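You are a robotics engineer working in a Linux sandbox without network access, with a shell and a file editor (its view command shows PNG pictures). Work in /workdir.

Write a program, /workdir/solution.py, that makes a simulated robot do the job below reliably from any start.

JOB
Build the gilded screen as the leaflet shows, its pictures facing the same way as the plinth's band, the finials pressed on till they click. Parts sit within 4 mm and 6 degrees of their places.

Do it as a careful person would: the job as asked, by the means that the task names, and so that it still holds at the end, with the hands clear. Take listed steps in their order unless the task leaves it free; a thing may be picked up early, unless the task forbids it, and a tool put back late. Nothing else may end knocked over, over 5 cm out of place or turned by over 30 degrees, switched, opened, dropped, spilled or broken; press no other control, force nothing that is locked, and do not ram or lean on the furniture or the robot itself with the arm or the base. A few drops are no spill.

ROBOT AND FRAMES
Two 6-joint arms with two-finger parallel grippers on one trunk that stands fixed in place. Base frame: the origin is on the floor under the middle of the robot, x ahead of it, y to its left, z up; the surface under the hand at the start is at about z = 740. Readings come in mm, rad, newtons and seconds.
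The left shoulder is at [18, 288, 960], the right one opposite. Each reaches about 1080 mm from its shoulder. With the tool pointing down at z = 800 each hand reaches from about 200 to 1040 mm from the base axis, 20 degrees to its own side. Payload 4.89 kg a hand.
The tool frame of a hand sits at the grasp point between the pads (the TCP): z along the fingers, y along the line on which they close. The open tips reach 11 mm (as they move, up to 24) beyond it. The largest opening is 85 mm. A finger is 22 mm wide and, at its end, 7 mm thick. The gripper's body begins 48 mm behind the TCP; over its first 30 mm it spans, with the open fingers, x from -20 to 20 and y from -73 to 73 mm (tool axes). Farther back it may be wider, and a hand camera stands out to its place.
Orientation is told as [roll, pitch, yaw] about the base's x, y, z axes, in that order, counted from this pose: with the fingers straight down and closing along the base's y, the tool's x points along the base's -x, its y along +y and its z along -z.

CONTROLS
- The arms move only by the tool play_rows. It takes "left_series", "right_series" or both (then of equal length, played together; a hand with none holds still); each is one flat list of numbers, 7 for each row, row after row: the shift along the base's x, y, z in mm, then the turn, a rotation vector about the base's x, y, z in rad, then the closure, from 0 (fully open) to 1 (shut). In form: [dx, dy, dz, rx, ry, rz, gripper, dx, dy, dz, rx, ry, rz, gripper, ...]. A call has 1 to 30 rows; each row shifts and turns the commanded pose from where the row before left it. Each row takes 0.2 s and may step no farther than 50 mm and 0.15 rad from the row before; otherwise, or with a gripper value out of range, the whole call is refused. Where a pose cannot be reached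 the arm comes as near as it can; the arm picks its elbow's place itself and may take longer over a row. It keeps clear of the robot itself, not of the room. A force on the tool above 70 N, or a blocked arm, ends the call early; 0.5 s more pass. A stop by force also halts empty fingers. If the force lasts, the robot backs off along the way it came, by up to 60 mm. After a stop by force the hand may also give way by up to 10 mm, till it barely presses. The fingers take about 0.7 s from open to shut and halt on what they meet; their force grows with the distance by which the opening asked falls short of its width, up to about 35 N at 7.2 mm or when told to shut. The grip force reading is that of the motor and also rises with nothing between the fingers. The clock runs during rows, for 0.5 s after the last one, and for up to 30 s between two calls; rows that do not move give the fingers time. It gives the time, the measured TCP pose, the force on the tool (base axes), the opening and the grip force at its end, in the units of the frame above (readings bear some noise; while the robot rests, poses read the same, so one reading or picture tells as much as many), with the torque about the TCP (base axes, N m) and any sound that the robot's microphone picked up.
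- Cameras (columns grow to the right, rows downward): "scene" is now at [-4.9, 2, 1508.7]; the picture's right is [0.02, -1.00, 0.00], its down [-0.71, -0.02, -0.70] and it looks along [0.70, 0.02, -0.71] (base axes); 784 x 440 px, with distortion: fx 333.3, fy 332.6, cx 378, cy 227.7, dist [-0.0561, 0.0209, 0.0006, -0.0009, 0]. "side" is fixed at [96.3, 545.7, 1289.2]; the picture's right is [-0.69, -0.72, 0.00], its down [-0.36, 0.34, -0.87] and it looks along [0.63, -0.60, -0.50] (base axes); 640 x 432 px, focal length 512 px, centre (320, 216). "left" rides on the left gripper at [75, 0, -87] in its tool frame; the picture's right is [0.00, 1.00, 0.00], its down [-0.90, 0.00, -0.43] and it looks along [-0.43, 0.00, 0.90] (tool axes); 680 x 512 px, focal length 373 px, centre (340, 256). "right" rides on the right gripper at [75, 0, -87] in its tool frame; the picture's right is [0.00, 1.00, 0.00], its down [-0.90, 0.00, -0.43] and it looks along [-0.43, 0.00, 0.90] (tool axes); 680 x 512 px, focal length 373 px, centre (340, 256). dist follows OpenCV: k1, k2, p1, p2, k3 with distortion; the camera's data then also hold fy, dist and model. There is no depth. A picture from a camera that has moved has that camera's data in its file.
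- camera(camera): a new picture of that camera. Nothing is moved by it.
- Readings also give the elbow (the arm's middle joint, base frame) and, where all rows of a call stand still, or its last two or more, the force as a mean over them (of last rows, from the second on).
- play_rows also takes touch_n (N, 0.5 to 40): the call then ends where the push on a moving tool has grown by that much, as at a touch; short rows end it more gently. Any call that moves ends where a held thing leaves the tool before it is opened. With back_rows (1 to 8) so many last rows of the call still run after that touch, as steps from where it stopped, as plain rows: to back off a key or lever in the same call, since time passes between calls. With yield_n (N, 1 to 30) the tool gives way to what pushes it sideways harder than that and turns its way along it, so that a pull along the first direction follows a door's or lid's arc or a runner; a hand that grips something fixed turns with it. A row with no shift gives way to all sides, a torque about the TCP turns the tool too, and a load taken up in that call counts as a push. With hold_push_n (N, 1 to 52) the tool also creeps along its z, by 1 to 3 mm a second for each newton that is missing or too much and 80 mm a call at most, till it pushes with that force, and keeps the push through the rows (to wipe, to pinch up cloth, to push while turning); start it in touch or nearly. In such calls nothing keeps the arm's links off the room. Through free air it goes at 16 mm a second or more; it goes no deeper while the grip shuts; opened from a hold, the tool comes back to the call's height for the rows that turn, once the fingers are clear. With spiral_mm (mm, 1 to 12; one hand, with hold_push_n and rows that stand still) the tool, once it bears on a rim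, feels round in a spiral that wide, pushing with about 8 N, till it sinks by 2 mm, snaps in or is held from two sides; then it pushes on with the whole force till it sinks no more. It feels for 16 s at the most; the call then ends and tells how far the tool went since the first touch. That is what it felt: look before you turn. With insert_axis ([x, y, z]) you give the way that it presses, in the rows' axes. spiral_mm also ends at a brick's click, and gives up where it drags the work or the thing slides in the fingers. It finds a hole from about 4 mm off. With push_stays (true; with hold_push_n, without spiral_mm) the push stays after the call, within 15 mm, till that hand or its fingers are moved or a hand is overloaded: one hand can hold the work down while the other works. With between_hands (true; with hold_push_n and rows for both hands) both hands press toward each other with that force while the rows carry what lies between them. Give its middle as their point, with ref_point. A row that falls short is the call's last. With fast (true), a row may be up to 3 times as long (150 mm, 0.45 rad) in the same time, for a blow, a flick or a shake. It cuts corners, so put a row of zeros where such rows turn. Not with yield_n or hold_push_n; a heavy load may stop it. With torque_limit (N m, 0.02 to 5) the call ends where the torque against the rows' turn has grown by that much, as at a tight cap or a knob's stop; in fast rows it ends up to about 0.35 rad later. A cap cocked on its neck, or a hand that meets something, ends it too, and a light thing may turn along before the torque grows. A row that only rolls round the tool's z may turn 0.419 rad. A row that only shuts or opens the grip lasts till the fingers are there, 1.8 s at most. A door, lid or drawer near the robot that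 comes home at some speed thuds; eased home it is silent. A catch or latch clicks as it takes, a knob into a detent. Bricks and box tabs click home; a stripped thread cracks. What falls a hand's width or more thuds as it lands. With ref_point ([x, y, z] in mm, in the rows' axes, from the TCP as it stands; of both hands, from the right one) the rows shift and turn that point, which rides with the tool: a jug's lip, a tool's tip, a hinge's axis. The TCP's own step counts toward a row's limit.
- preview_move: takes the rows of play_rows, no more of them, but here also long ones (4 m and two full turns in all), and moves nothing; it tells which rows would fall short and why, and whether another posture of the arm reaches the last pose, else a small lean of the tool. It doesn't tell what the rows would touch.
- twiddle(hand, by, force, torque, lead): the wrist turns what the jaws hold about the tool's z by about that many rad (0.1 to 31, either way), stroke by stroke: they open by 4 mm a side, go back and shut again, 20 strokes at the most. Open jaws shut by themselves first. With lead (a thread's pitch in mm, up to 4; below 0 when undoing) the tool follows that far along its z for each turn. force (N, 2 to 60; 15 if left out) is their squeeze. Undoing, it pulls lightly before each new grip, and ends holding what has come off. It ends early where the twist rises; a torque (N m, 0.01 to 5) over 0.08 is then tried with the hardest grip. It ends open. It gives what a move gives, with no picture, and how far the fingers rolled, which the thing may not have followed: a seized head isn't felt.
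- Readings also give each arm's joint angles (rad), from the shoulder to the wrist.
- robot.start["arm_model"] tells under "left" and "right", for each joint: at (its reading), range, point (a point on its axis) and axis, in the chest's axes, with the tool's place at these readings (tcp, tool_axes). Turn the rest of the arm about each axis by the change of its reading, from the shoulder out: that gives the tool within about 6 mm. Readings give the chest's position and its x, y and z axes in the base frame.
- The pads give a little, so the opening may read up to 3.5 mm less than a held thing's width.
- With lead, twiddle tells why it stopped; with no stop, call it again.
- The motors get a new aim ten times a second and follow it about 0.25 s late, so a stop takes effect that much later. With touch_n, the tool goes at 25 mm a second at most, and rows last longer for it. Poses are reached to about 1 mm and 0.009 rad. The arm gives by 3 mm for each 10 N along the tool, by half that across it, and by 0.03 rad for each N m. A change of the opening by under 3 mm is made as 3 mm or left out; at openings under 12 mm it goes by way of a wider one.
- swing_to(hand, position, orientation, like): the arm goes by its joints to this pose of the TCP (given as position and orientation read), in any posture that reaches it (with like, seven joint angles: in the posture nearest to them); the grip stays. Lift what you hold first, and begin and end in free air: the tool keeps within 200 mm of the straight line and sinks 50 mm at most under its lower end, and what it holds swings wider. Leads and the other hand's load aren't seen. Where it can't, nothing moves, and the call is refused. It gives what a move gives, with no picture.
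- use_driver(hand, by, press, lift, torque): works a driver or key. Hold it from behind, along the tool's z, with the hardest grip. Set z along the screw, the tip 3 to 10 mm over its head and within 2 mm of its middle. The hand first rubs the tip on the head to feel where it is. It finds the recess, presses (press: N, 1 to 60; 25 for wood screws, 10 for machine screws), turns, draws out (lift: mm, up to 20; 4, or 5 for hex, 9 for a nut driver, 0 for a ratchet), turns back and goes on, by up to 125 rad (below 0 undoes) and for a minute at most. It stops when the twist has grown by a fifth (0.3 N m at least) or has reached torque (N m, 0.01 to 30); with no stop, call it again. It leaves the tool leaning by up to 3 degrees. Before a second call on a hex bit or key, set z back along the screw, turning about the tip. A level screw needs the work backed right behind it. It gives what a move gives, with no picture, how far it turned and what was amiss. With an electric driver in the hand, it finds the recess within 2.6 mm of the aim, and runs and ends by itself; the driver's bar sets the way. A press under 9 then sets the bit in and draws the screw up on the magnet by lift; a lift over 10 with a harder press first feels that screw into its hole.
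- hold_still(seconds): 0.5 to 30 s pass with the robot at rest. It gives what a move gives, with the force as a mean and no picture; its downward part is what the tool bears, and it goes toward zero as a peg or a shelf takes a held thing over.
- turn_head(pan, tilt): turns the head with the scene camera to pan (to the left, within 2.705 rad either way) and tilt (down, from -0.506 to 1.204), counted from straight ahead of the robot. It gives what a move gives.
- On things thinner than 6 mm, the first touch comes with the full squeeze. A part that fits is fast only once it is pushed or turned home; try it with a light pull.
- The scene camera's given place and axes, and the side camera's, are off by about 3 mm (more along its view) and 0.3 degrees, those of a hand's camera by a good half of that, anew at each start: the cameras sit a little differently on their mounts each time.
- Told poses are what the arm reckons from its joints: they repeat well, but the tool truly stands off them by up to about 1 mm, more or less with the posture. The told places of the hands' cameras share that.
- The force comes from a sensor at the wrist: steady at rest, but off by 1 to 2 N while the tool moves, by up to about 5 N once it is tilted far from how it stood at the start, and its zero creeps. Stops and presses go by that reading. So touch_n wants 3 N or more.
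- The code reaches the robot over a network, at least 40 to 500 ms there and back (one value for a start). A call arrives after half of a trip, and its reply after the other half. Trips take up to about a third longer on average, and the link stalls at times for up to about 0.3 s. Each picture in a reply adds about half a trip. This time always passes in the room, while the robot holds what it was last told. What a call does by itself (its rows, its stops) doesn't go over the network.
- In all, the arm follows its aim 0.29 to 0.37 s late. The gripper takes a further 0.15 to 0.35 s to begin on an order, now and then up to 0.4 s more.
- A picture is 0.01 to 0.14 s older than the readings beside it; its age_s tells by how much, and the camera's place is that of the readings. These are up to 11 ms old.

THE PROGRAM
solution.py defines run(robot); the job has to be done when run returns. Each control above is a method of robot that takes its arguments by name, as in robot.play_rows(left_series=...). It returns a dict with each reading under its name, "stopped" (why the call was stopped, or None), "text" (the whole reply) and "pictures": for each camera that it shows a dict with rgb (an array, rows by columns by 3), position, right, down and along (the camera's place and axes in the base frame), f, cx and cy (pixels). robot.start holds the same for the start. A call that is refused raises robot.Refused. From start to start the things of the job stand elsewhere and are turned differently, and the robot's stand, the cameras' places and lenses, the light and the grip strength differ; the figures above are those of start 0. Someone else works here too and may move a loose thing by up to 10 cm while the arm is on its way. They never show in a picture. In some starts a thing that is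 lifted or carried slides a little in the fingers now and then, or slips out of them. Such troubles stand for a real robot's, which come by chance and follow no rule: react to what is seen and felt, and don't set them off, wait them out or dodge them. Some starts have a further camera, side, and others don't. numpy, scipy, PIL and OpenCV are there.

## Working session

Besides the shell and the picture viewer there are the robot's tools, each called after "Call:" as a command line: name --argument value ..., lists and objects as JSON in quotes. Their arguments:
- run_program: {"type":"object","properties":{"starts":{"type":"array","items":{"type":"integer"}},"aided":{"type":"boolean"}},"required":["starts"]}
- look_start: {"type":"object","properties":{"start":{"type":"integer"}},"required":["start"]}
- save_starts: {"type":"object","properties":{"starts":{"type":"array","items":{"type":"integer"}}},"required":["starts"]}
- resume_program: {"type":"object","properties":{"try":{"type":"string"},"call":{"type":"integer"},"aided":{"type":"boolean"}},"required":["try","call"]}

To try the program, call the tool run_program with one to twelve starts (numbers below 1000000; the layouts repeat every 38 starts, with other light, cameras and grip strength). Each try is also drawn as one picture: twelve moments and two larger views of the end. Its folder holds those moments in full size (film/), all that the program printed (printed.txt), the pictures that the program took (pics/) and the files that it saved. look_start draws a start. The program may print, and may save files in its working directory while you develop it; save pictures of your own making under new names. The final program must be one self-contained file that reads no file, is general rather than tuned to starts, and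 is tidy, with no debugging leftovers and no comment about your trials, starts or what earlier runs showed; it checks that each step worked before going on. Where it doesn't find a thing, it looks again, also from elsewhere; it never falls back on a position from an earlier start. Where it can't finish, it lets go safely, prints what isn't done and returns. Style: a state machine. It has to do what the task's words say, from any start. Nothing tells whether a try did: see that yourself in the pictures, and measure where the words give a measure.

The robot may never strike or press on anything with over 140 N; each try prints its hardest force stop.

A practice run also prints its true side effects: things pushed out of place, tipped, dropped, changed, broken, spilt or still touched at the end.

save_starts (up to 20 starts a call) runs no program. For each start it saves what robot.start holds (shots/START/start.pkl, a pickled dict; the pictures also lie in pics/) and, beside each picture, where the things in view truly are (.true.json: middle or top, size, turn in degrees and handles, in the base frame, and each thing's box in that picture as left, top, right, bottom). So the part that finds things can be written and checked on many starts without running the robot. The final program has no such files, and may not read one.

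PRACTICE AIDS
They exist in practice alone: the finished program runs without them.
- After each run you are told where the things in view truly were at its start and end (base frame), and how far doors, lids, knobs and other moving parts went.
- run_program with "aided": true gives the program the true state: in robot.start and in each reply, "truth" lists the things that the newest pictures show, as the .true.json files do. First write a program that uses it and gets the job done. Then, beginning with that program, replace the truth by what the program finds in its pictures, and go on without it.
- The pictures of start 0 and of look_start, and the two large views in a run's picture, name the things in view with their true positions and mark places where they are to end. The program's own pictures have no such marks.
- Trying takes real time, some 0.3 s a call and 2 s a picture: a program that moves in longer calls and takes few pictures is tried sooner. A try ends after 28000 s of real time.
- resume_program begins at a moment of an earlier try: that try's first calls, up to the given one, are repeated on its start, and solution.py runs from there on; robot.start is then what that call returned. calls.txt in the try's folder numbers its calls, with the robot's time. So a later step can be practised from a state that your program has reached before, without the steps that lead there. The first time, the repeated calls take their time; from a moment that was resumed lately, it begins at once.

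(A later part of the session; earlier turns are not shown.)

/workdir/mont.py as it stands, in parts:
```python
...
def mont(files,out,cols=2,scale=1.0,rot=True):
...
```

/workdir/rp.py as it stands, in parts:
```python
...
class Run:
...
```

```bash
cd /workdir && cat src/j_job.py; cat src/z_dev.py; cat build.py lg.sh
```

```text
# ------------------------------------------------------------------ the job

class State(enum.Enum):
    LOCATE = 'find the jig from afar'
    SURVEY = 'look over the whole table'
    SEARCH = 'look round for a part that is not where it was'
    CHOOSE = 'pick the next slot, its part and the grasp'
    APPROACH = 'come near the part and see where it lies'
    GRASP = 'take the part and lift it'
    HAND_OVER = 'pass the part to the other hand'
    REPLAN = 'plan anew for the part as it is held'
    CARRY = 'bring the part over its slot'
    ALIGN = 'line the part up by sight'
    INSERT = 'lower the part by touch'
    SNAP = 'push the finial on till it clicks'
    RELEASE = 'let go and draw back'
    CHECK = 'see whether the part sits'
    PRESS = 'press the part home with a finger tip'
    RECOVER = 'get clear after a trouble'
    SET_DOWN = 'lay the part down on a free spot'
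    FINISH = 'take the hands away'
    DONE = 'done'


MOST_TROUBLES = 10
MOST_SURVEYS = 4
HEAD_TURNS = ((0, 0.79), (0.35, 0.7), (-0.35, 0.7), (0, 0.55))


class Job:
    """The state machine: each state is a method that returns the next state."""

    def __init__(self, robot):
        self.link = Link(robot)
        self.hands = [Hand(side, self.link) for side in ('left', 'right')]
        self.hands[0].other, self.hands[1].other = self.hands[::-1]
        self.scene = None
        self.plan = None
        self.seat = None
        self.lost_at = None
        self.surveys = self.troubles = self.presses = 0

    def run(self, state=State.LOCATE):
        while state is not State.DONE:
            try:
                state = getattr(self, state.name.lower())()
            except Trouble as trouble:
                print(f'While trying to {state.value}: {trouble}.')
                self.troubles += 1
                hopeless = state is State.FINISH or self.troubles > MOST_TROUBLES + 3
                state = State.DONE if hopeless else State.RECOVER
        steps = self.scene.steps if self.scene else leaflet_steps()
        left = [slot.kind.name for step in steps for slot in step if not slot.done]
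        print('Not done: ' + ', '.join(left) + '.' if left else 'The screen is built.')

    @property
    def hand(self):
        """The hand that holds the part of the plan, or is to take it."""
        return self.plan.legs[0].hand

    def park(self, *hands):
        for hand in hands:
            if apart(hand.tool, hand.home) > 20:
                hand.travel(hand.home, self.scene.obstacles())

    # Finding things

    def overview(self):
        return View(self.link.call('camera', camera='scene')['pictures']['scene'])

    def look_from(self, targets):
        """Takes a picture of each (point, direction of sight, distance) with the hand that does it best."""
        shots, obstacles, tours = [], self.scene.obstacles(), {hand: [] for hand in self.hands}
        for target, sight, distance in targets:
            offers = [(*hand.viewpoint(target, distance, obstacles,
                                       lambda eye: 4 * angle_between(unit(target - eye), sight), hand.home), hand)
                      for hand in self.hands]
            _, tool, hand = min(offers, key=lambda offer: offer[0] + norm(offer[2].arm.base - target) / 500)
            if tool is not None:
                tours[hand].append(tool)
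        self.park(*self.hands)
        for hand, tools in tours.items():
            hand.asked = WIDEST
            while tools:
                tools.sort(key=lambda tool: apart(tool, hand.tool))
                hand.travel(tools.pop(0), obstacles)
                shots.append((hand, hand.look()))
            self.park(hand)
        return shots

    def locate(self):
        for hand in self.hands:
            hand.calibrate()
            hand.move(*hand.route(hand.home, hand.other.body() + [UNSEEN]) or [])
        for pan, tilt in HEAD_TURNS:
            self.link.call('turn_head', pan=pan, tilt=tilt)
            view = self.overview()
            jig, quality = find_plinth(view)
            if quality > 0.35:
                self.scene = Scene(jig)
                self.scene.find_leaflet([view])
                return State.SURVEY
        raise Trouble('the plinth is nowhere to be seen')

    def survey(self):
        scene, turn = self.scene, heading(0.9 * self.surveys * (-1) ** self.surveys)
        self.surveys += 1
        shots = self.look_from([(apply(scene.jig, (x, y, BOARD_TOP)), np.sin(lean) * turn - np.cos(lean) * Z, 300)
                                for x, lean in ((-140, 0.37), (-10, 0.6), (100, 0.15))
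                                for y in (-330, -150, 30, 210, 390)])
        views = [view for _, view in shots]
        scene.find_jig(views)
        for hand in self.hands:
            own = [view for owner, view in shots if owner is hand]
            hand.neutral = scene.board_tint(own, hand.neutral)
            for view in own:
                view.neutral = hand.neutral
        scene.find_leaflet(views + [self.overview()])
        scene.take_stock(views, scene.ground())
        return State.SURVEY if self.surveys < 2 and any(map(scene.missing, KINDS)) else State.CHOOSE

    def search(self):
        middle = apply(inverse(self.scene.jig), self.lost_at) * (1, 1, 0) + BOARD_TOP * Z
        shots = self.look_from([(apply(self.scene.jig, middle + 50 * heading(turn)),
                                 unit(-0.5 * heading(turn) - Z), 280) for turn in np.pi / 4 + np.arange(4) * QUARTER])
        self.scene.take_stock([view for _, view in shots], self.scene.ground(middle, (170, 170)))
        return State.SURVEY if any(map(self.scene.missing, KINDS)) and not self.surveys else State.CHOOSE

    def lose(self, place):
        """Notes that the part of the plan has to be found again, about at this place."""
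        print(f'Looking for the {self.plan.part.kind.name} again.')
        if self.plan.part in self.scene.parts:
            self.scene.parts.remove(self.plan.part)
        self.lost_at, self.plan = place, None
        self.troubles += 1
        return State.SEARCH

    # Taking a part

    def choose(self):
        scene, self.plan, self.presses = self.scene, None, 0
        slots = scene.next_slots()
        if not slots or self.troubles > MOST_TROUBLES:
            return State.FINISH
        parts = [part for part in scene.parts if part.kind in [slot.kind for slot in slots]]
        middle = np.mean([part.centre for part in parts] or [0 * X], 0)
        slots.sort(key=lambda slot: -norm(apply(scene.jig, slot.joint) - middle))
        self.plan = best_plan([[Planner(self.hands, scene, part, slot) for part in parts if part.kind is slot.kind]
                               for slot in slots])
        if self.plan:
            return State.APPROACH
        return State.SURVEY if self.surveys < MOST_SURVEYS else State.FINISH

    def approach(self):
        scene, hand, part, leg = self.scene, self.hand, self.plan.part, self.plan.legs[0]
        planned, views = part.pose, []
        beside = self.side_view(part, back(part.pose @ leg.grasp.tool, STANDOFF))
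        if beside is not None:
            hand.asked = WIDEST
            hand.travel(beside, scene.obstacles())
            views.append(hand.look())
            if not scene.follow(part, views, 3, 1):
                return self.lose(part.centre)
            if part.kind.moved(planned, part.pose) > 9:
                return State.CHOOSE
        hand.asked = leg.opening
        hand.travel(back(part.pose @ leg.grasp.tool, STANDOFF), scene.obstacles())
        return State.GRASP if scene.follow(part, views + [hand.look()], 1.2, 1.2) else self.lose(part.centre)

    def side_view(self, part, standoff):
        """A pose from which the hand sees a part from another side than at its standoff, or None."""
        marks, in_way = corners(part.hull), self.scene.solids(part)
        own, face = unit(part.centre - apply(standoff, CAMERA)), part.pose[:3, 0]

        def cost(eye):
            sight = unit(part.centre - eye)
            return (2 * hidden(eye, marks, in_way).mean() + 3 * max(sight @ own - 0.5, 0) + 2 * (sight[2] + 0.75) ** 2
                    - 0.5 * sight[0] - (sight @ face if part.holder else 0))

        return self.hand.viewpoint(part.centre, 150 + 0.8 * part.kind.radius, self.scene.obstacles(), cost, standoff)[1]

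    def grasp(self):
        hand, part, grasp = self.hand, self.plan.part, self.plan.legs[0].grasp
        part.failed.append(grasp.tool)
        hand.seize(part, grasp)
        self.scene.parts.remove(part)
        hand.move(raised(hand.tool, 40), step=8)
        return self.onward()

    def onward(self):
        if self.plan.twin is None:
            return State.SET_DOWN
        return State.HAND_OVER if len(self.plan.legs) > 1 else State.CARRY

    def has_slid(self):
        """Whether the part lies so differently in the fingers that the plan may not hold."""
        return self.plan.part.kind.moved(inverse(self.plan.legs[0].grasp.tool), self.hand.grip) > 7

    def hand_over(self):
        giver, leg, part = self.hand, self.plan.legs[1], self.plan.part
        taker, kind, obstacles = leg.hand, part.kind, self.scene.obstacles()
        self.park(taker)
        giver.travel(leg.meeting @ inverse(giver.grip), obstacles)
        taker.asked = leg.opening
        taker.travel(back(leg.meeting @ leg.grasp.tool, CLEAR), obstacles)
        views = [taker.look(), giver.look()]
        held, quality = best_polish(kind, giver.tool @ giver.grip, views, [], [kind.slack(1), kind.slack(3)],
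                                    giver.tool)
        if quality < 0.4:
            raise Trouble(f'the {kind.name} is not to be seen in the fingers')
        part.pose = giver.regrip(held)
        if self.has_slid():
            return State.REPLAN
        taker.seize(part, leg.grasp)
        self.plan.legs.pop(0)
        giver.let_go()
        self.park(giver)
        return self.onward()

    def replan(self):
        plan = Planner(self.hands, self.scene, self.plan.part, self.plan.slot).from_hand(self.hand)
        if plan is None:
            return State.SET_DOWN
        self.plan = plan
        return self.onward()

    # Setting a part in

    def tool_at(self, height):
        """The pose of the tool that holds the part so far above its seat."""
        return raised(self.seat @ self.plan.twin, height) @ inverse(self.hand.grip)

    def carry(self):
        slot = self.plan.slot
        self.seat = self.scene.jig @ slot.seat
        self.hand.travel(self.tool_at(slot.kind.stroke + HOVER), self.scene.obstacles())
        self.post_watcher(self.hand, self.tool_at(self.plan.sink))
        return State.ALIGN

    def post_watcher(self, hand, low):
        """Brings the idle hand's camera to where it sees the joint, clear of the hand on its way down to low."""
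        scene, slot = self.scene, self.plan.slot
        joint = apply(scene.jig, slot.joint)
        swept = hand.body() + hand.boxes(low, WIDEST) + hand.boxes(back(low, CLEAR), WIDEST)
        in_way = gripper_boxes(hand.tool, hand.opening) + scene.solids(slot)
        held = corners(placed(raised(self.seat, slot.kind.stroke + HOVER), slot.kind.shape.hull))
        marks = np.vstack([held[held[:, 2] < joint[2] + 60], joint + lattice((X, 12, 12), (Y, 12, 12)) + Z])
        own = unit(joint - apply(hand.tool, CAMERA))

        def cost(eye):
            sight = unit(joint - eye)
            return (4 * hidden(eye, marks, in_way).mean() + 2 * (sight @ own) ** 2 + 1.5 * sight[1] ** 2
                    + 2 * (sight[2] + 0.5) ** 2)

        _, tool = hand.other.viewpoint(joint + 5 * Z, max(200, 1.9 * slot.kind.radius), scene.obstacles() + swept,
                                       cost, hand.other.home)
        if tool is not None:
            hand.other.asked = WIDEST
            hand.other.travel(tool, scene.obstacles())

    def views_of_slot(self):
        joint = apply(self.scene.jig, self.plan.slot.joint)
        return [hand.look() for hand in (self.hand, self.hand.other) if norm(hand.tool[:3, 3] - joint) < 300]

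    def align(self):
        hand, slot = self.hand, self.plan.slot
        kind = slot.kind
        foot = (0, 0, corners(kind.shape.hull)[:, 2].min())
        for _ in range(6):
            views = self.views_of_slot()
            held, self.seat, quality = self.scene.measure(
                views, slot, hand.tool @ hand.grip, [kind.slack(1), kind.slack(3)], hand.tool)
            if quality < 0.4:
                raise Trouble(f'the {kind.name} is not to be seen in the fingers')
            held = hand.regrip(held)
            if self.has_slid():
                return State.REPLAN
            goal = self.tool_at(kind.stroke + 4)
            miss = kind.moved(goal @ hand.grip, held)
            hand.aim(goal, apply(hand.grip, foot))
            if miss < 2.5:
                return State.INSERT
        raise Trouble(f'the {kind.name} could not be lined up')

    def insert(self):
        hand, kind, sink = self.hand, self.plan.slot.kind, self.plan.sink
        self.link.heard.clear()
        if hand.feel(raised(hand.tool, -10), 5, step=1) > 1.5:
            raise Trouble(f'the {kind.name} did not go in')
        if kind.stroke > sink + 20:
            hand.feel(self.tool_at(sink + 5), 8)
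        low = self.tool_at(sink)[2, 3]
        hand.feel(raised(hand.tool, low - hand.tool[2, 3] - (0 if sink else 5)), 5, step=1)
        if hand.tool[2, 3] > low + (6 if kind is FINIAL else 4.5):
            raise Trouble(f'the {kind.name} stuck on its way down')
        return State.SNAP if kind is FINIAL else State.RELEASE

    def snap(self):
        for force in (20, 30):
            if not self.link.clicked():
                self.hand.feel(raised(self.hand.tool, -14), force, step=1)
        return State.RELEASE

    def release(self):
        self.plan.slot.filled = True
        self.hand.let_go(self.plan.legs[0].grasp.width)
        return State.CHECK

    def check(self):
        scene, slot, part = self.scene, self.plan.slot, self.plan.part
        kind, views = slot.kind, self.views_of_slot()
        found, self.seat, quality = scene.measure(
            views, slot, self.seat @ self.plan.twin,
            [[1, 1, 3, 0.02, 0.02, 0.02], [1, 1, kind.stroke / 2, 0.02, 0.02, 0.02]])
        offset = apply(found, kind.centre) - apply(self.seat @ self.plan.twin, kind.centre)
        if quality < 0.4 or paint_share(kind, found, views, scene.solids(slot)) < 0.4:
            slot.filled = False
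            return self.lose(self.seat[:3, 3])
        part.pose = found
        upright = angle_between(found[:3, 2], self.plan.twin[:3, 2]) < np.radians(6)
        if norm(offset[:2]) < 4 and upright:
            if offset[2] < 3.5 and (kind is not FINIAL or self.link.clicked()):
                slot.done, self.troubles, self.surveys = True, 0, 0
                self.park(self.hand.other)
                return State.CHOOSE
            if self.presses < 2:
                return State.PRESS
        print(f'The {kind.name} does not sit; taking it again.')
        slot.filled, part.holder = False, []
        scene.parts.append(part)
        self.troubles += 1
        return State.CHOOSE

    def press(self):
        scene, slot, part = self.scene, self.plan.slot, self.plan.part
        self.presses += 1
        top = apply(part.pose, part.kind.centre)
        top[2] = corners(part.hull)[:, 2].max()
        depth = min(part.pose[2, 3] - self.seat[2, 3], 25)
        hand, tool = pressing_pose(self.hands, top, depth, scene.obstacles(slot))
        self.plan.legs[0].hand, hand.asked = hand, 0
        hand.travel(raised(tool, STANDOFF), scene.obstacles() + part.hull)
        self.post_watcher(hand, raised(tool, -depth))
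        hand.feel(raised(tool, -depth - 5), 8, step=2)
        for force in (25, 40) if part.kind is FINIAL else (14,):
            if not self.link.clicked():
                hand.feel(raised(hand.tool, -18), force, step=1)
        hand.move(raised(tool, STANDOFF), step=8)
        hand.open_to(WIDEST)
        return State.CHECK

    # Troubles

    def recover(self):
        if self.scene is None:
            return State.LOCATE if self.troubles < 2 else State.DONE
        if self.plan is None:
            return State.CHOOSE
        hand, slot, part = self.hand, self.plan.slot, self.plan.part
        if not hand.other.part and hand.other.asked == 0:
            hand.other.let_go(WIDEST)
        if part in self.scene.parts:
            hand.let_go(self.plan.legs[0].opening - RELEASE)
            return State.CHOOSE
        self.seat = self.scene.jig @ slot.seat
        held = hand.tool @ hand.grip
        near = self.plan.twin is not None and norm((apply(held, part.kind.centre) - self.seat[:3, 3])[:2]) < 25
        if not hand.part:
            hand.let_go(hand.opening if slot.filled else self.plan.legs[0].grasp.width)
            slot.filled = near or slot.filled
            return State.CHECK if slot.filled else self.lose(held[:3, 3])
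        if near:
            hand.move(raised(hand.tool, max(self.tool_at(slot.kind.stroke + HOVER)[2, 3] - hand.tool[2, 3], 0)), step=5)
        return State.SET_DOWN if self.troubles % 5 == 0 or self.troubles > MOST_TROUBLES else State.REPLAN

    def set_down(self):
        hand, part = self.hand, self.plan.part
        tool = resting_pose(hand, self.scene)
        hand.travel(raised(tool, 20), self.scene.obstacles())
        hand.feel(raised(tool, -12), 4, step=1.5)
        place = apply(hand.tool @ hand.grip, part.kind.centre)
        hand.let_go()
        return self.lose(place)

    def finish(self):
        self.park(*self.hands)
        return State.DONE


def run(robot):
    Job(robot).run()


# ---- development layer: log, snapshots, recorder
import pickle, time, base64, traceback, sys
LOG = []
def log(*a): LOG.append(' '.join(str(np.round(x, 1 if np.ndim(x) else 2).tolist()).replace(', ', ' ') if isinstance(x, (np.ndarray, float, np.floating)) else str(x) for x in a))
def rel(a, b):
    d = inverse(a) @ b
    return np.r_[d[:3, 3], np.degrees(Rotation.from_matrix(d[:3, :3]).as_rotvec())]
class Recorder:
    def __init__(self, robot):
        self.robot, self.start, self.Refused, self.replies, self.n, self.now = robot, robot.start, robot.Refused, [], 0, 0
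    def __getattr__(self, name):
        def call(**kw):
            self.n += 1
            try: r = getattr(self.robot, name)(**kw)
            except self.Refused as e:
                self.replies.append(('refused', str(e))); log('   #%d REFUSED' % self.n, name, e); raise
            rec = dict(r)
            if rec.get('pictures'): rec['pictures'] = {k: {a: b for a, b in p.items() if a != 'rgb'} for k, p in rec['pictures'].items()}
            self.replies.append((name, rec)); self.now = r.get('time_s', self.now)
            if name == 'play_rows':
                side = 'left' if 'left_series' in kw else 'right'; rows = np.reshape(kw[side + '_series'], (-1, 7))
                extra = {k: v for k, v in kw.items() if 'series' not in k}
                log('   #%d' % self.n, side[0], len(rows), 'rows', rows[:, :3].sum(0), extra or '', '->', np.array(r[side + '_position']), 'F', np.array(r[side + '_wrist_force']), 'w', r[side + '_width'], (r['stopped'] or '').replace('the force on the tool changed by as much as was asked', 'touch').split('; the commanded pose')[0],
                    {k: r[k] for k in r if 'sound' in k or 'heard' in k} or '')
            else: log('   #%d' % self.n, name, kw)
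            return r
        return call
KN = {k.name: k for k in KINDS}
def snapshot(job):
    s = job.scene
    return dict(jig=s.jig, holders=s.holders, leaflet=s.leaflet, parts=[(p.kind.name, p.pose, p.holder, p.quality) for p in s.parts],
                filled=[[x.filled for x in st] for st in s.steps], hands=[(h.correction, h.neutral, h.asked) for h in job.hands], surveys=job.surveys,
                model=job.link.readings['arm_model'], readings={k: v for k, v in job.link.readings.items() if k not in ('pictures', 'truth')})
def restore(job, d):
    s = job.scene = Scene(d['jig']); s.holders, s.leaflet = d['holders'], d['leaflet']
    s.parts = [Part(KN[n], *a) for n, *a in d['parts']]
    for st, f in zip(s.steps, d['filled']):
        for x, y in zip(st, f): x.filled = x.done = y
    for h, (c, n, a) in zip(job.hands, d['hands']): h.correction, h.neutral, h.asked = c, n, a
    job.surveys = d['surveys']
def traced(cls, name, after):
    f = getattr(cls, name)
    def g(self, *a, **k):
        before = copy.copy(a[0].pose) if name == 'follow' else None
        t = time.process_time(); r = f(self, *a, **k); after(self, a, r, before, time.process_time() - t); return r
    setattr(cls, name, g)
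traced(Scene, 'follow', lambda s, a, r, b, t: log('  follow', a[0].kind.name, r, 'q', a[0].quality, rel(b, a[0].pose)))
traced(Scene, 'measure', lambda s, a, r, b, t: log('  measure', len(a[0]), 'q', r[2], 'off', min((rel(r[1] @ w, r[0]) * np.r_[np.diag(w)[:3], np.diag(w)[:3]].round() for w in (a[1].kind.twins if a[1].kind is not FINIAL else [UPRIGHT])), key=lambda d: np.abs(d[3:]).sum()) if a[1].kind is not FINIAL else np.r_[r[0][:3, 3] - r[1][:3, 3], np.degrees(r[0][:2, 2])], 'moved', rel(a[2], r[0]), 'anchor', rel(s.jig @ a[1].seat, r[1])[:2], 'jig', rel(np.eye(4), s.jig)[[0, 1, 2, 5]], '%.0fs' % t))
traced(Scene, 'search', lambda s, a, r, b, t: log('  search', a[0].name, a[1][0].fallen if a[1] else '', [(apply(inverse(s.jig), p.centre).round().tolist(), round(float(p.quality), 2)) for p in s.parts if p.kind is a[0]], '%.0fs' % t))
_bp = best_polish
def best_polish(*a):
    r = _bp(*a)
    if not a[3]: log('  inhand q', r[1], rel(a[1], r[0]))
    return r
_ps = paint_share
def paint_share(*a):
    r = _ps(*a)
    if sys._getframe(1).f_code.co_name in ('check', 'follow'): log('  paint', float(r))
    return r
_fp = find_plinth
def find_plinth(v):
    r = _fp(v); log('  plinth', r[1], r[0][:3, 3] if r[0] is not None else ''); return r
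class Stop(Exception): pass
def run(robot):
    rec = Recorder(robot); snaps = {}; t0 = time.time()
    if RESUME:
        d = pickle.loads(base64.b64decode(RESUME)); rec.start = dict(d['readings'], **robot.start)
    job = Job(rec); said = []
    if RESUME: restore(job, d)
    def wrap(state):
        f = getattr(job, state.name.lower())
        def g():
            log(state.name, 'call', rec.n, 't', rec.now, 'real', round(time.time() - t0))
            if state is State.CHOOSE:
                snaps[rec.n] = copy.deepcopy(snapshot(job))
                if len(job.scene.built()) >= STOP_AT: raise Stop
            try: r = f()
            except Trouble as e:
                log('  TROUBLE', e); said.append(state.name[:3] + ':' + (job.plan.slot.kind.name[:4] if job.plan else '')); raise
            if state in (State.CHOOSE, State.REPLAN) and job.plan and r in (State.APPROACH, State.CARRY, State.HAND_OVER):
                p = job.plan; log('  plan', p.slot.kind.name, p.slot.seat[1, 3], 'cost', p.cost, 'sink', p.sink, 'from', apply(inverse(job.scene.jig), p.part.centre), [(l.hand.side, l.grasp.width, l.opening, l.grasp.tool[:3, 3].round(1).tolist(), l.grasp.tool[:3, 2].round(2).tolist()) for l in p.legs])
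            return r
        setattr(job, state.name.lower(), g)
    for state in State:
        if state is not State.DONE: wrap(state)
    global print
    say = print; print = lambda *a: log('  PRINT', *a)
    try:
        job.run(State.CHOOSE if RESUME else State.LOCATE)
    except Stop:
        if 'experiment' in globals():
            try: experiment(job)
            except Exception: log(traceback.format_exc()); said.append('EXC')
    except Exception:
        log(traceback.format_exc()); said.append('EXC')
    print = say
    open('log.txt', 'w').write('\n'.join(LOG) + '\n'); pickle.dump(dict(snaps=snaps, replies=rec.replies, start={k: v for k, v in rec.start.items()}, resume=RESUME), open('rec.pkl', 'wb'))
    say('built', len(job.scene.built()) if job.scene else 0, 'calls', rec.n, 't', round(rec.now), 'real', round(time.time() - t0), 'cpu', round(time.process_time()), 'MB', __import__('resource').getrusage(0).ru_maxrss // 1024, *said[:12])
"""build.py final | dev [stop=N] [resume=RUN:CALL] [exp=file]"""
import sys,glob,pickle,base64
src=''.join(open(f).read() for f in sorted(glob.glob('/workdir/src/[a-y]_*.py')))
if sys.argv[1]=='dev':
    o=dict(a.split('=') for a in sys.argv[2:]); res=None
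    if 'resume' in o:
        r,c=o['resume'].split(':'); res=base64.b64encode(pickle.dumps(pickle.load(open(f'/workdir/runs/{r}/rec.pkl','rb'))['snaps'][int(c)])).decode()
    src+=f"\nSTOP_AT={o.get('stop',99)}\nRESUME={res!r}\n"+open('/workdir/src/z_dev.py').read()
    if 'exp' in o: src+='\n'+open(o['exp']).read()
open('/workdir/solution.py','w').write(src); compile(src,'solution.py','exec')
#!/bin/bash
# lg.sh RUN [pattern] : the log without calls
d=$(ls -d /workdir/runs/$1* | tail -1); grep -v "^   #" $d/log.txt | grep -E "${2:-.}" | cut -c1-${3:-200}
```

```bash
cd /workdir && ls runs | tail -20; grep -n "plan beam" runs/015_start25/log.txt | head; awk '/plan beam/{f=1} f' runs/015_start25/log.txt | head -120 | cut -c1-230
```

```text
007_start0
008_start0
009_start0
010_start0
011_start0
012_start0
013_start0
014_start0
015_start1
015_start10
015_start13
015_start2
015_start25
015_start3
015_start4
015_start5
015_start6
015_start7
015_start8
015_start9
768:  plan beam 0.0 cost 1.94 sink 0 from [-127.4 0.0 -21.2] [('left', 28, 50, [0.0, 0.0, 26.1], [0.0, 0.0, -1.0])]
792:  plan beam 0.0 cost 1.13 sink 0 from [-128.2 1.5 -19.7] [('left', 28.0, None, [-0.7, 2.2, 28.8], [0.01, -0.09, -1.0])]
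835:  plan beam 0.0 cost 1.09 sink 0 from [-127.8 -12.5 -19.7] [('left', 28.0, None, [-0.5, 1.7, 27.9], [0.01, -0.08, -1.0])]
858:  plan beam 0.0 cost 1.04 sink 0 from [-128.0 -18.3 -19.7] [('left', 28.0, None, [-0.1, 1.9, 27.6], [-0.0, -0.08, -1.0])]
901:  plan beam 0.0 cost 1.08 sink 0 from [-133.0 -43.2 -19.7] [('left', 28.0, None, [-0.4, 1.8, 27.4], [0.0, -0.09, -1.0])]
939:  plan beam 0.0 cost 1.11 sink 0 from [-131.1 -70.8 -19.7] [('left', 28.0, None, [-0.5, 7.1, 37.2], [0.01, -0.09, -1.0])]
953:  plan beam 0.0 cost 1.24 sink 0 from [-134.9 -87.0 -19.7] [('left', 28.0, None, [-1.1, 1.9, 27.7], [0.01, -0.08, -1.0])]
999:  plan beam 0.0 cost 1.08 sink 0 from [-136.9 -85.5 -19.7] [('left', 28.0, None, [-0.4, 2.1, 27.2], [0.0, -0.09, -1.0])]
1115:  plan beam 0.0 cost 2.03 sink 0 from [-150.2 -143.1 -20.0] [('left', 28, 50, [0.0, 0.0, 29.1], [0.0, 0.0, -1.0])]
1124:  plan beam 0.0 cost 2.03 sink 0 from [-150.2 -143.1 -20.0] [('left', 28, 50, [0.0, 0.0, 29.1], [0.0, 0.0, -1.0])]
  plan beam 0.0 cost 1.94 sink 0 from [-127.4 0.0 -21.2] [('left', 28, 50, [0.0, 0.0, 26.1], [0.0, 0.0, -1.0])]
APPROACH call 484 t 1134.4 real 2543
   #485 l 19 rows [-41.0 -569.0 -236.0]  -> [428.5 -98.1 845.2] F [-0.8 0.7 -0.2] w 85.3  
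   #486 camera {'camera': 'left'}
  paint 1.0
  follow beam True q 0.77 [1.7 2.0 0.6 -0.1 0.1 0.3]
   #487 l 11 rows [110.0 105.0 -32.0]  -> [539.8 7.4 813.7] F [0.3 -0.7 0.2] w 50.4  
   #488 camera {'camera': 'left'}
  paint 1.0
  follow beam True q 0.65 [-1.0 0.5 0.9 -0.3 0.2 -0.2]
GRASP call 488 t 1143.8 real 2551
   #489 l 2 rows [-2.0 0.0 1.0]  -> [537.2 7.2 814.9] F [0.6 -0.4 -0.2] w 50.4  
   #490 l 13 rows [0.0 0.0 -35.0] {'touch_n': 5} -> [537.5 6.9 780.0] F [0.1 -0.3 0.1] w 50.4  
   #491 l 2 rows [0.0 0.0 0.0]  -> [537.5 6.9 780.1] F [-0.9 -0.2 1.5] w 28.0  
   #492 l 7 rows [0.0 0.0 40.0]  -> [537.1 7.3 820.3] F [0.6 0.0 -1.4] w 28.0  
CARRY call 492 t 1153.5 real 2561
   #493 l 7 rows [127.0 -2.0 160.0]  -> [663.1 4.9 979.0] F [-3.7 -0.7 -4.7] w 28.4  
   #494 r 3 rows [0.0 0.0 40.0]  -> [663.7 -95.7 1022.8] F [0.3 0.4 -0.2] w 85.3  
   #495 r 12 rows [-160.0 96.0 10.0]  -> [504.2 0.7 1032.2] F [-0.6 0.4 0.9] w 85.3  
ALIGN call 495 t 1164.2 real 2578
   #496 camera {'camera': 'left'}
   #497 camera {'camera': 'right'}
  measure 2 q 0.87 off [-1.1 -1.3 40.5 4.9 0.8 -0.5] moved [0.3 0.3 -2.8 5.0 0.7 -0.5] anchor [-0.0 -0.1] jig [665.5 6.8 782.0 0.3] 2s
REPLAN call 497 t 1164.2 real 2582
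  plan beam 0.0 cost 1.13 sink 0 from [-128.2 1.5 -19.7] [('left', 28.0, None, [-0.7, 2.2, 28.8], [0.01, -0.09, -1.0])]
CARRY call 497 t 1164.2 real 2582
   #498 l 2 rows [1.0 4.0 3.0]  -> [665.6 9.2 983.7] F [0.8 -0.9 -0.6] w 28.0  
   #499 r 2 rows [1.0 1.0 1.0]  -> [505.7 1.7 1033.5] F [-0.2 -0.5 0.8] w 85.3  
ALIGN call 499 t 1169.4 real 2587
   #500 camera {'camera': 'left'}
   #501 camera {'camera': 'right'}
  measure 2 q 0.58 off [1.4 -5.5 43.6 -0.3 -0.2 -0.5] moved [0.1 -1.6 -4.2 -0.1 0.1 -0.4] anchor [0.1 -0.0] jig [664.7 11.0 782.0 0.2] 2s
   #502 l 3 rows [-1.0 5.0 -10.0]  -> [664.2 14.6 973.5] F [0.6 -0.9 -0.8] w 28.0  
   #503 l 2 rows [0.0 0.0 0.0]  -> [664.3 14.6 973.3] F [0.7 -0.7 -0.7] w 28.0  
   #504 l 2 rows [0.0 0.0 1.0]  -> [664.4 14.7 973.8] F [0.4 -0.2 -1.2] w 28.0  
   #505 camera {'camera': 'left'}
   #506 camera {'camera': 'right'}
  measure 2 q 0.58 off [-1.0 0.6 35.7 -0.1 0.7 0.7] moved [-0.1 1.5 5.2 -0.4 -0.0 0.6] anchor [0.2 0.0] jig [665.5 11.9 782.0 0.2] 2s
   #507 l 2 rows [1.0 -1.0 -2.0]  -> [665.5 13.6 972.4] F [0.3 -0.6 0.7] w 28.0  
   #508 camera {'camera': 'left'}
   #509 camera {'camera': 'right'}
  measure 2 q 0.69 off [0.2 -2.7 32.9 1.0 0.7 0.1] moved [-0.1 -0.2 -0.9 0.4 -0.0 -0.1] anchor [0.3 0.1] jig [665.2 14.3 782.0 0.2] 2s
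   #510 l 2 rows [-1.0 3.0 1.0]  -> [664.2 16.5 972.8] F [0.4 -0.8 -1.3] w 28.0  
   #511 l 2 rows [1.0 0.0 1.0]  -> [665.3 16.5 974.0] F [0.2 -0.5 -1.1] w 28.0  
   #512 camera {'camera': 'left'}
   #513 camera {'camera': 'right'}
  measure 2 q 0.66 off [0.1 -1.9 34.7 0.3 0.7 0.1] moved [0.2 0.3 0.1 0.0 0.1 0.1] anchor [0.3 0.1] jig [665.4 16.4 782.0 0.2] 2s
   #514 l 2 rows [0.0 2.0 -1.0]  -> [665.7 18.4 972.8] F [0.4 -0.4 -0.9] w 28.0  
   #515 l 2 rows [-1.0 0.0 0.0]  -> [664.4 18.4 973.6] F [0.7 -0.5 -1.0] w 28.0  
   #516 l 2 rows [0.0 0.0 0.0]  -> [664.3 18.4 973.3] F [0.7 -0.3 -1.1] w 28.0  
   #517 camera {'camera': 'left'}
   #518 camera {'camera': 'right'}
  measure 2 q 0.53 off [1.4 -5.5 41.7 0.2 -0.9 0.0] moved [-0.3 0.5 0.0 -0.1 -0.2 0.1] anchor [0.0 0.0] jig [663.7 22.4 782.0 0.4] 2s
   #519 l 3 rows [-1.0 6.0 -8.0]  -> [664.1 24.1 970.3] F [1.3 -1.8 9.1] w 28.0  
   #520 l 2 rows [-1.0 0.0 -5.0]  -> [663.9 23.7 970.2] F [1.4 -1.7 18.5] w 28.0  
   #521 l 2 rows [0.0 0.0 -5.0]  -> [664.1 23.6 969.6] F [1.5 -2.3 26.6] w 28.0  
   #522 camera {'camera': 'left'}
   #523 camera {'camera': 'right'}
  measure 2 q 0.66 off [-1.1 1.3 31.9 0.4 0.4 0.4] moved [0.2 -0.2 0.7 -0.3 -0.2 0.3] anchor [0.6 0.1] jig [664.9 20.7 782.0 0.2] 2s
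   #524 l 2 rows [1.0 -1.0 2.0]  -> [665.1 22.9 969.5] F [0.9 -1.8 22.5] w 28.0  
   #525 l 2 rows [0.0 0.0 2.0]  -> [664.7 23.2 969.3] F [0.4 -1.8 18.3] w 28.0  
   #526 l 2 rows [0.0 -1.0 2.0]  -> [664.4 21.4 969.2] F [0.4 -0.9 13.8] w 28.0  
  TROUBLE the beam could not be lined up
  PRINT While trying to line the part up by sight: the beam could not be lined up.
RECOVER call 526 t 1207.5 real 2665
   #527 l 4 rows [0.0 0.0 13.0]  -> [663.8 22.5 974.2] F [0.8 -0.3 -1.4] w 28.0  
REPLAN call 527 t 1209.2 real 2669
  plan beam 0.0 cost 1.09 sink 0 from [-127.8 -12.5 -19.7] [('left', 28.0, None, [-0.5, 1.7, 27.9], [0.01, -0.08, -1.0])]
CARRY call 527 t 1209.2 real 2669
   #528 l 2 rows [1.0 0.0 8.0]  -> [664.8 22.8 981.9] F [0.6 -0.8 -1.4] w 28.0  
   #529 r 2 rows [-1.0 14.0 0.0]  -> [504.2 15.5 1033.6] F [-0.4 -0.2 1.1] w 85.3  
ALIGN call 529 t 1212.0 real 2672
   #530 camera {'camera': 'left'}
   #531 camera {'camera': 'right'}
  measure 2 q 0.65 off [0.1 -4.3 43.7 -0.2 -0.8 -0.1] moved [0.4 0.1 0.5 0.0 -0.6 0.1] anchor [0.1 -0.0] jig [665.5 25.2 782.0 0.2] 2s
   #532 l 3 rows [0.0 4.0 -10.0]  -> [664.6 26.7 972.1] F [0.5 -0.4 -0.8] w 28.0  
   #533 l 2 rows [0.0 0.0 0.0]  -> [664.6 26.6 971.9] F [0.5 -0.4 -1.0] w 28.0  
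   #534 camera {'camera': 'left'}
   #535 camera {'camera': 'right'}
  measure 2 q 0.49 off [-0.2 -1.4 34.1 0.6 -0.8 -0.1] moved [-0.5 -0.2 -0.1 0.3 -0.0 -0.0] anchor [0.1 -0.0] jig [665.2 26.3 782.0 0.2] 2s
   #536 l 2 rows [1.0 2.0 0.0]  -> [665.8 28.1 972.4] F [0.6 -1.2 -1.2] w 28.0  
   #537 l 2 rows [-1.0 0.0 -1.0]  -> [664.4 28.2 970.8] F [0.3 -0.7 -1.1] w 28.0  
   #538 l 2 rows [1.0 0.0 1.0]  -> [665.6 28.2 972.0] F [0.5 -0.7 -0.9] w 28.0  
INSERT call 538 t 1224.5 real 2690
   #539 l 12 rows [0.0 0.0 -10.0] {'touch_n': 5} -> [665.9 28.0 969.3] F [0.3 -0.4 0.9] w 28.0 stopped in row 8 (left hand): touch 
  TROUBLE the beam did not go in
  PRINT While trying to lower the part by touch: the beam did not go in.
RECOVER call 539 t 1226.8 real 2694
   #540 l 4 rows [0.0 0.0 12.0]  -> [665.5 28.0 981.0] F [0.5 -0.8 -1.1] w 28.0  
REPLAN call 540 t 1228.5 real 2696
  plan beam 0.0 cost 1.04 sink 0 from [-128.0 -18.3 -19.7] [('left', 28.0, None, [-0.1, 1.9, 27.6], [-0.0, -0.08, -1.0])]
CARRY call 540 t 1228.5 real 2696
   #541 l 2 rows [0.0 0.0 1.0]  -> [665.4 28.3 982.0] F [0.5 -0.6 -1.3] w 28.0  
   #542 r 2 rows [1.0 5.0 0.0]  -> [505.4 21.1 1033.4] F [-1.2 -0.1 1.2] w 85.3  
ALIGN call 542 t 1231.3 real 2699
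   #543 camera {'camera': 'left'}
   #544 camera {'camera': 'right'}
  measure 2 q 0.69 off [0.9 -5.0 44.2 -0.1 0.3 -0.1] moved [0.3 -0.2 -0.2 -0.4 0.1 -0.1] anchor [-0.3 -0.0] jig [665.1 31.3 782.0 0.2] 2s
   #545 l 3 rows [-1.0 5.0 -10.0]  -> [664.3 33.2 972.4] F [0.2 -0.4 -0.7] w 28.0  
   #546 l 2 rows [0.0 0.0 -1.0]  -> [664.3 33.3 971.0] F [0.5 -0.7 -1.1] w 28.0  
   #547 camera {'camera': 'left'}
   #548 camera {'camera': 'right'}
  measure 2 q 0.74 off [-0.8 -2.3 33.3 -0.1 -0.0 -0.0] moved [-0.0 0.1 0.2 -0.0 0.2 0.1] anchor [0.1 -0.1] jig [665.4 33.9 782.0 0.2] 2s
   #549 l 2 rows [1.0 2.0 1.0]  -> [665.3 35.1 971.7] F [0.1 -0.4 -1.3] w 28.0  
   #550 l 2 rows [0.0 0.0 0.0]  -> [665.0 35.1 972.6] F [0.2 -0.5 -1.1] w 28.0  
   #551 l 2 rows [0.0 0.0 -1.0]  -> [665.2 35.0 971.1] F [0.5 -0.5 -0.8] w 28.0  
   #552 camera {'camera': 'left'}
   #553 camera {'camera': 'right'}
  measure 2 q 0.67 off [-0.1 -3.0 34.7 1.1 -0.5 -0.0] moved [-0.0 0.3 0.1 0.3 -0.4 0.0] anchor [0.7 0.0] jig [665.2 37.0 782.0 0.2] 2s
   #554 l 2 rows [0.0 4.0 -1.0]  -> [665.3 39.5 970.8] F [1.0 -1.0 -0.3] w 28.0  
   #555 l 2 rows [0.0 -1.0 0.0]  -> [665.3 38.3 969.8] F [0.3 -0.5 -1.0] w 28.0  
   #556 l 2 rows [0.0 0.0 1.0]  -> [665.3 38.0 970.9] F [0.3 -0.5 -1.0] w 28.0  
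   #557 camera {'camera': 'left'}
   #558 camera {'camera': 'right'}
  measure 2 q 0.63 off [-8.0 -3.7 37.0 0.7 -0.0 -0.3] moved [-0.1 -0.1 0.1 0.0 0.4 -0.0] anchor [0.5 -0.0] jig [673.1 40.5 782.0 0.4] 2s
   #559 l 3 rows [8.0 4.0 -3.0]  -> [672.9 42.6 969.3] F [0.2 -0.9 1.8] w 28.0  
   #560 l 2 rows [0.0 0.0 -1.0]  -> [673.6 42.7 969.5] F [-0.2 -1.0 4.2] w 28.0  
   #561 l 2 rows [0.0 -1.0 -2.0]  -> [673.8 41.5 969.1] F [-0.7 -0.5 7.6] w 28.0  
   #562 camera {'camera': 'left'}
   #563 camera {'camera': 'right'}
```

```bash
cd /workdir && cat rp.py; cat dv.py | head -60; ls runs/015_start25/pics | sed -n '1,5p'; ls runs/015_start25/pics | wc -l; cat mont.py
```

```text
"""offline access to a recorded run"""
from dv import *
STOP_AT=99; RESUME=None
exec(compile(open('/workdir/src/z_dev.py').read(),'z_dev.py','exec'))
class Run:
    def __init__(s,name):
        s.dir=glob.glob(f'/workdir/runs/{name}*')[0] if not os.path.isdir(f'/workdir/runs/{name}') else f'/workdir/runs/{name}'
        s.R=pickle.load(open(s.dir+'/rec.pkl','rb')); s.rep=s.R['replies']
        files=[f for f in sorted(glob.glob(s.dir+'/pics/*.png')) if not os.path.basename(f).startswith('000_')]
        cams=[i+1 for i,(n,r) in enumerate(s.rep) if n=='camera']; s.files=dict(zip(cams,files[-len(cams):]))
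    def reply(s,n):
        name,r=s.rep[n-1]; r=copy.deepcopy(r)
        if name=='camera':
            for p in r['pictures'].values(): p['rgb']=cv2.imread(s.files[n])[:,:,::-1].copy()
        return r
    def job(s,n):
        """the job with the newest snapshot before call n and the readings after call n-1"""
        class Rob:
            start=dict(s.R['start']); Refused=ZeroDivisionError
            def __getattr__(r,name):
                def call(**k):
                    r.n+=1; assert s.rep[r.n-1][0]==name,(r.n,name,s.rep[r.n-1][0]); return s.reply(r.n)
                return call
        rob=Rob(); rob.n=n-1; j=Job(rob); ks=[k for k in s.R['snaps'] if k<n]
        if ks: restore(j,s.R['snaps'][max(ks)])
        for name,r in s.rep[:n-1]:
            if name!='refused': j.link.readings.update(r)
        return j
    def view(s,n):
        j=s.job(n); side=list(s.rep[n-1][1]['pictures'])[0]
        return j.hands[side=='right'].look() if side!='scene' else View(s.reply(n)['pictures']['scene'])
"""dev helpers: load the sources, draw overlays"""
import pickle,glob,json,os,sys,time
for f in sorted(glob.glob('/workdir/src/[a-y]_*.py')): exec(compile(open(f).read(),f,'exec'))
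from mont import mont
_vi=View.__init__
def _v(s,p,*a,**k): _vi(s,p,*a,**k); s.rgb=p['rgb']
View.__init__=_v
def pic(path):
    if path.endswith('.pkl'):
        r=pickle.load(open(path,'rb')); return r['pictures'][list(r['pictures'])[0]]
    p=json.load(open(path[:-4]+'.json')); p['rgb']=cv2.imread(path)[:,:,::-1].copy(); return p
def overlay(view,items,s=3,crop=True,gamma=0.7,pad=25,blockers=()):
    im=(np.power(view.rgb[:,:,::-1]/255.,gamma)*255).astype(np.uint8)
    im=cv2.resize(im,None,fx=s,fy=s,interpolation=cv2.INTER_CUBIC); allp=[]
    for sh,fr in items:
        pts,n=view.outline(sh,fr,blockers); px=view.project(apply(fr,pts)); allp.append(px)
        for u in px: cv2.circle(im,(int((u[0]*s-.5)*16),int((u[1]*s-.5)*16)),14,(255,255,0),-1,cv2.LINE_AA,4)
    allp=np.vstack(allp)
    if crop and len(allp):
        a=np.maximum(allp.min(0)-pad,0)*s; b=(allp.max(0)+pad)*s
        im=im[int(a[1]):int(b[1]),int(a[0]):int(b[0])]
    return im
import dev
def rp(v): return dict(position=v.eye,right=v.camera[:3,0],down=v.camera[:3,1],along=v.camera[:3,2],f=v.focal[0],cx=340,cy=256,rgb=v.rgb)
def toolpose(r,side): return pose(r[side+'_position'],Rotation.from_euler('xyz',r[side+'_orientation']).as_matrix()@np.diag([-1.,1,-1]))
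def rct(v,F,o,u,w,ru,rv,s,gamma=0.6,grid=10): return dev.rect(rp(v),apply(F,o),F[:3,:3]@u,F[:3,:3]@w,ru,rv,s,gamma,grid)
000_left.json
000_left.png
000_right.json
000_right.png
000_scene.json
482
import sys,cv2,numpy as np
def mont(files,out,cols=2,scale=1.0,rot=True):
    ims=[]
    for f in files:
        im=cv2.imread(f) if isinstance(f,str) else f
        if rot: im=im[::-1,::-1].copy()
        im=cv2.resize(im,None,fx=scale,fy=scale,interpolation=cv2.INTER_CUBIC if scale>1 else cv2.INTER_AREA)
        if isinstance(f,str): cv2.putText(im,f.split('/')[-1][:-4],(5,18),0,0.6,(0,255,255),2)
        ims.append(im)
    h=max(i.shape[0] for i in ims); w=max(i.shape[1] for i in ims)
    ims=[cv2.copyMakeBorder(i,0,h-i.shape[0],0,w-i.shape[1],cv2.BORDER_CONSTANT) for i in ims]
    while len(ims)%cols: ims.append(ims[0]*0)
    cv2.imwrite(out,np.vstack([np.hstack(ims[j:j+cols]) for j in range(0,len(ims),cols)]))
if __name__=='__main__':
    mont(sys.argv[5:],sys.argv[1],int(sys.argv[2]),float(sys.argv[3]),int(sys.argv[4]))
```

```bash
cd /workdir && cat > t34.py <<'E'
from rp import *
r=Run('015_start25')
mont([r.files[n] for n in (496,497,500,501,517,518)],'v/a.png',2,1.0,True)
E
OMP_NUM_THREADS=1 python t34.py
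```

```text
(no output)
```

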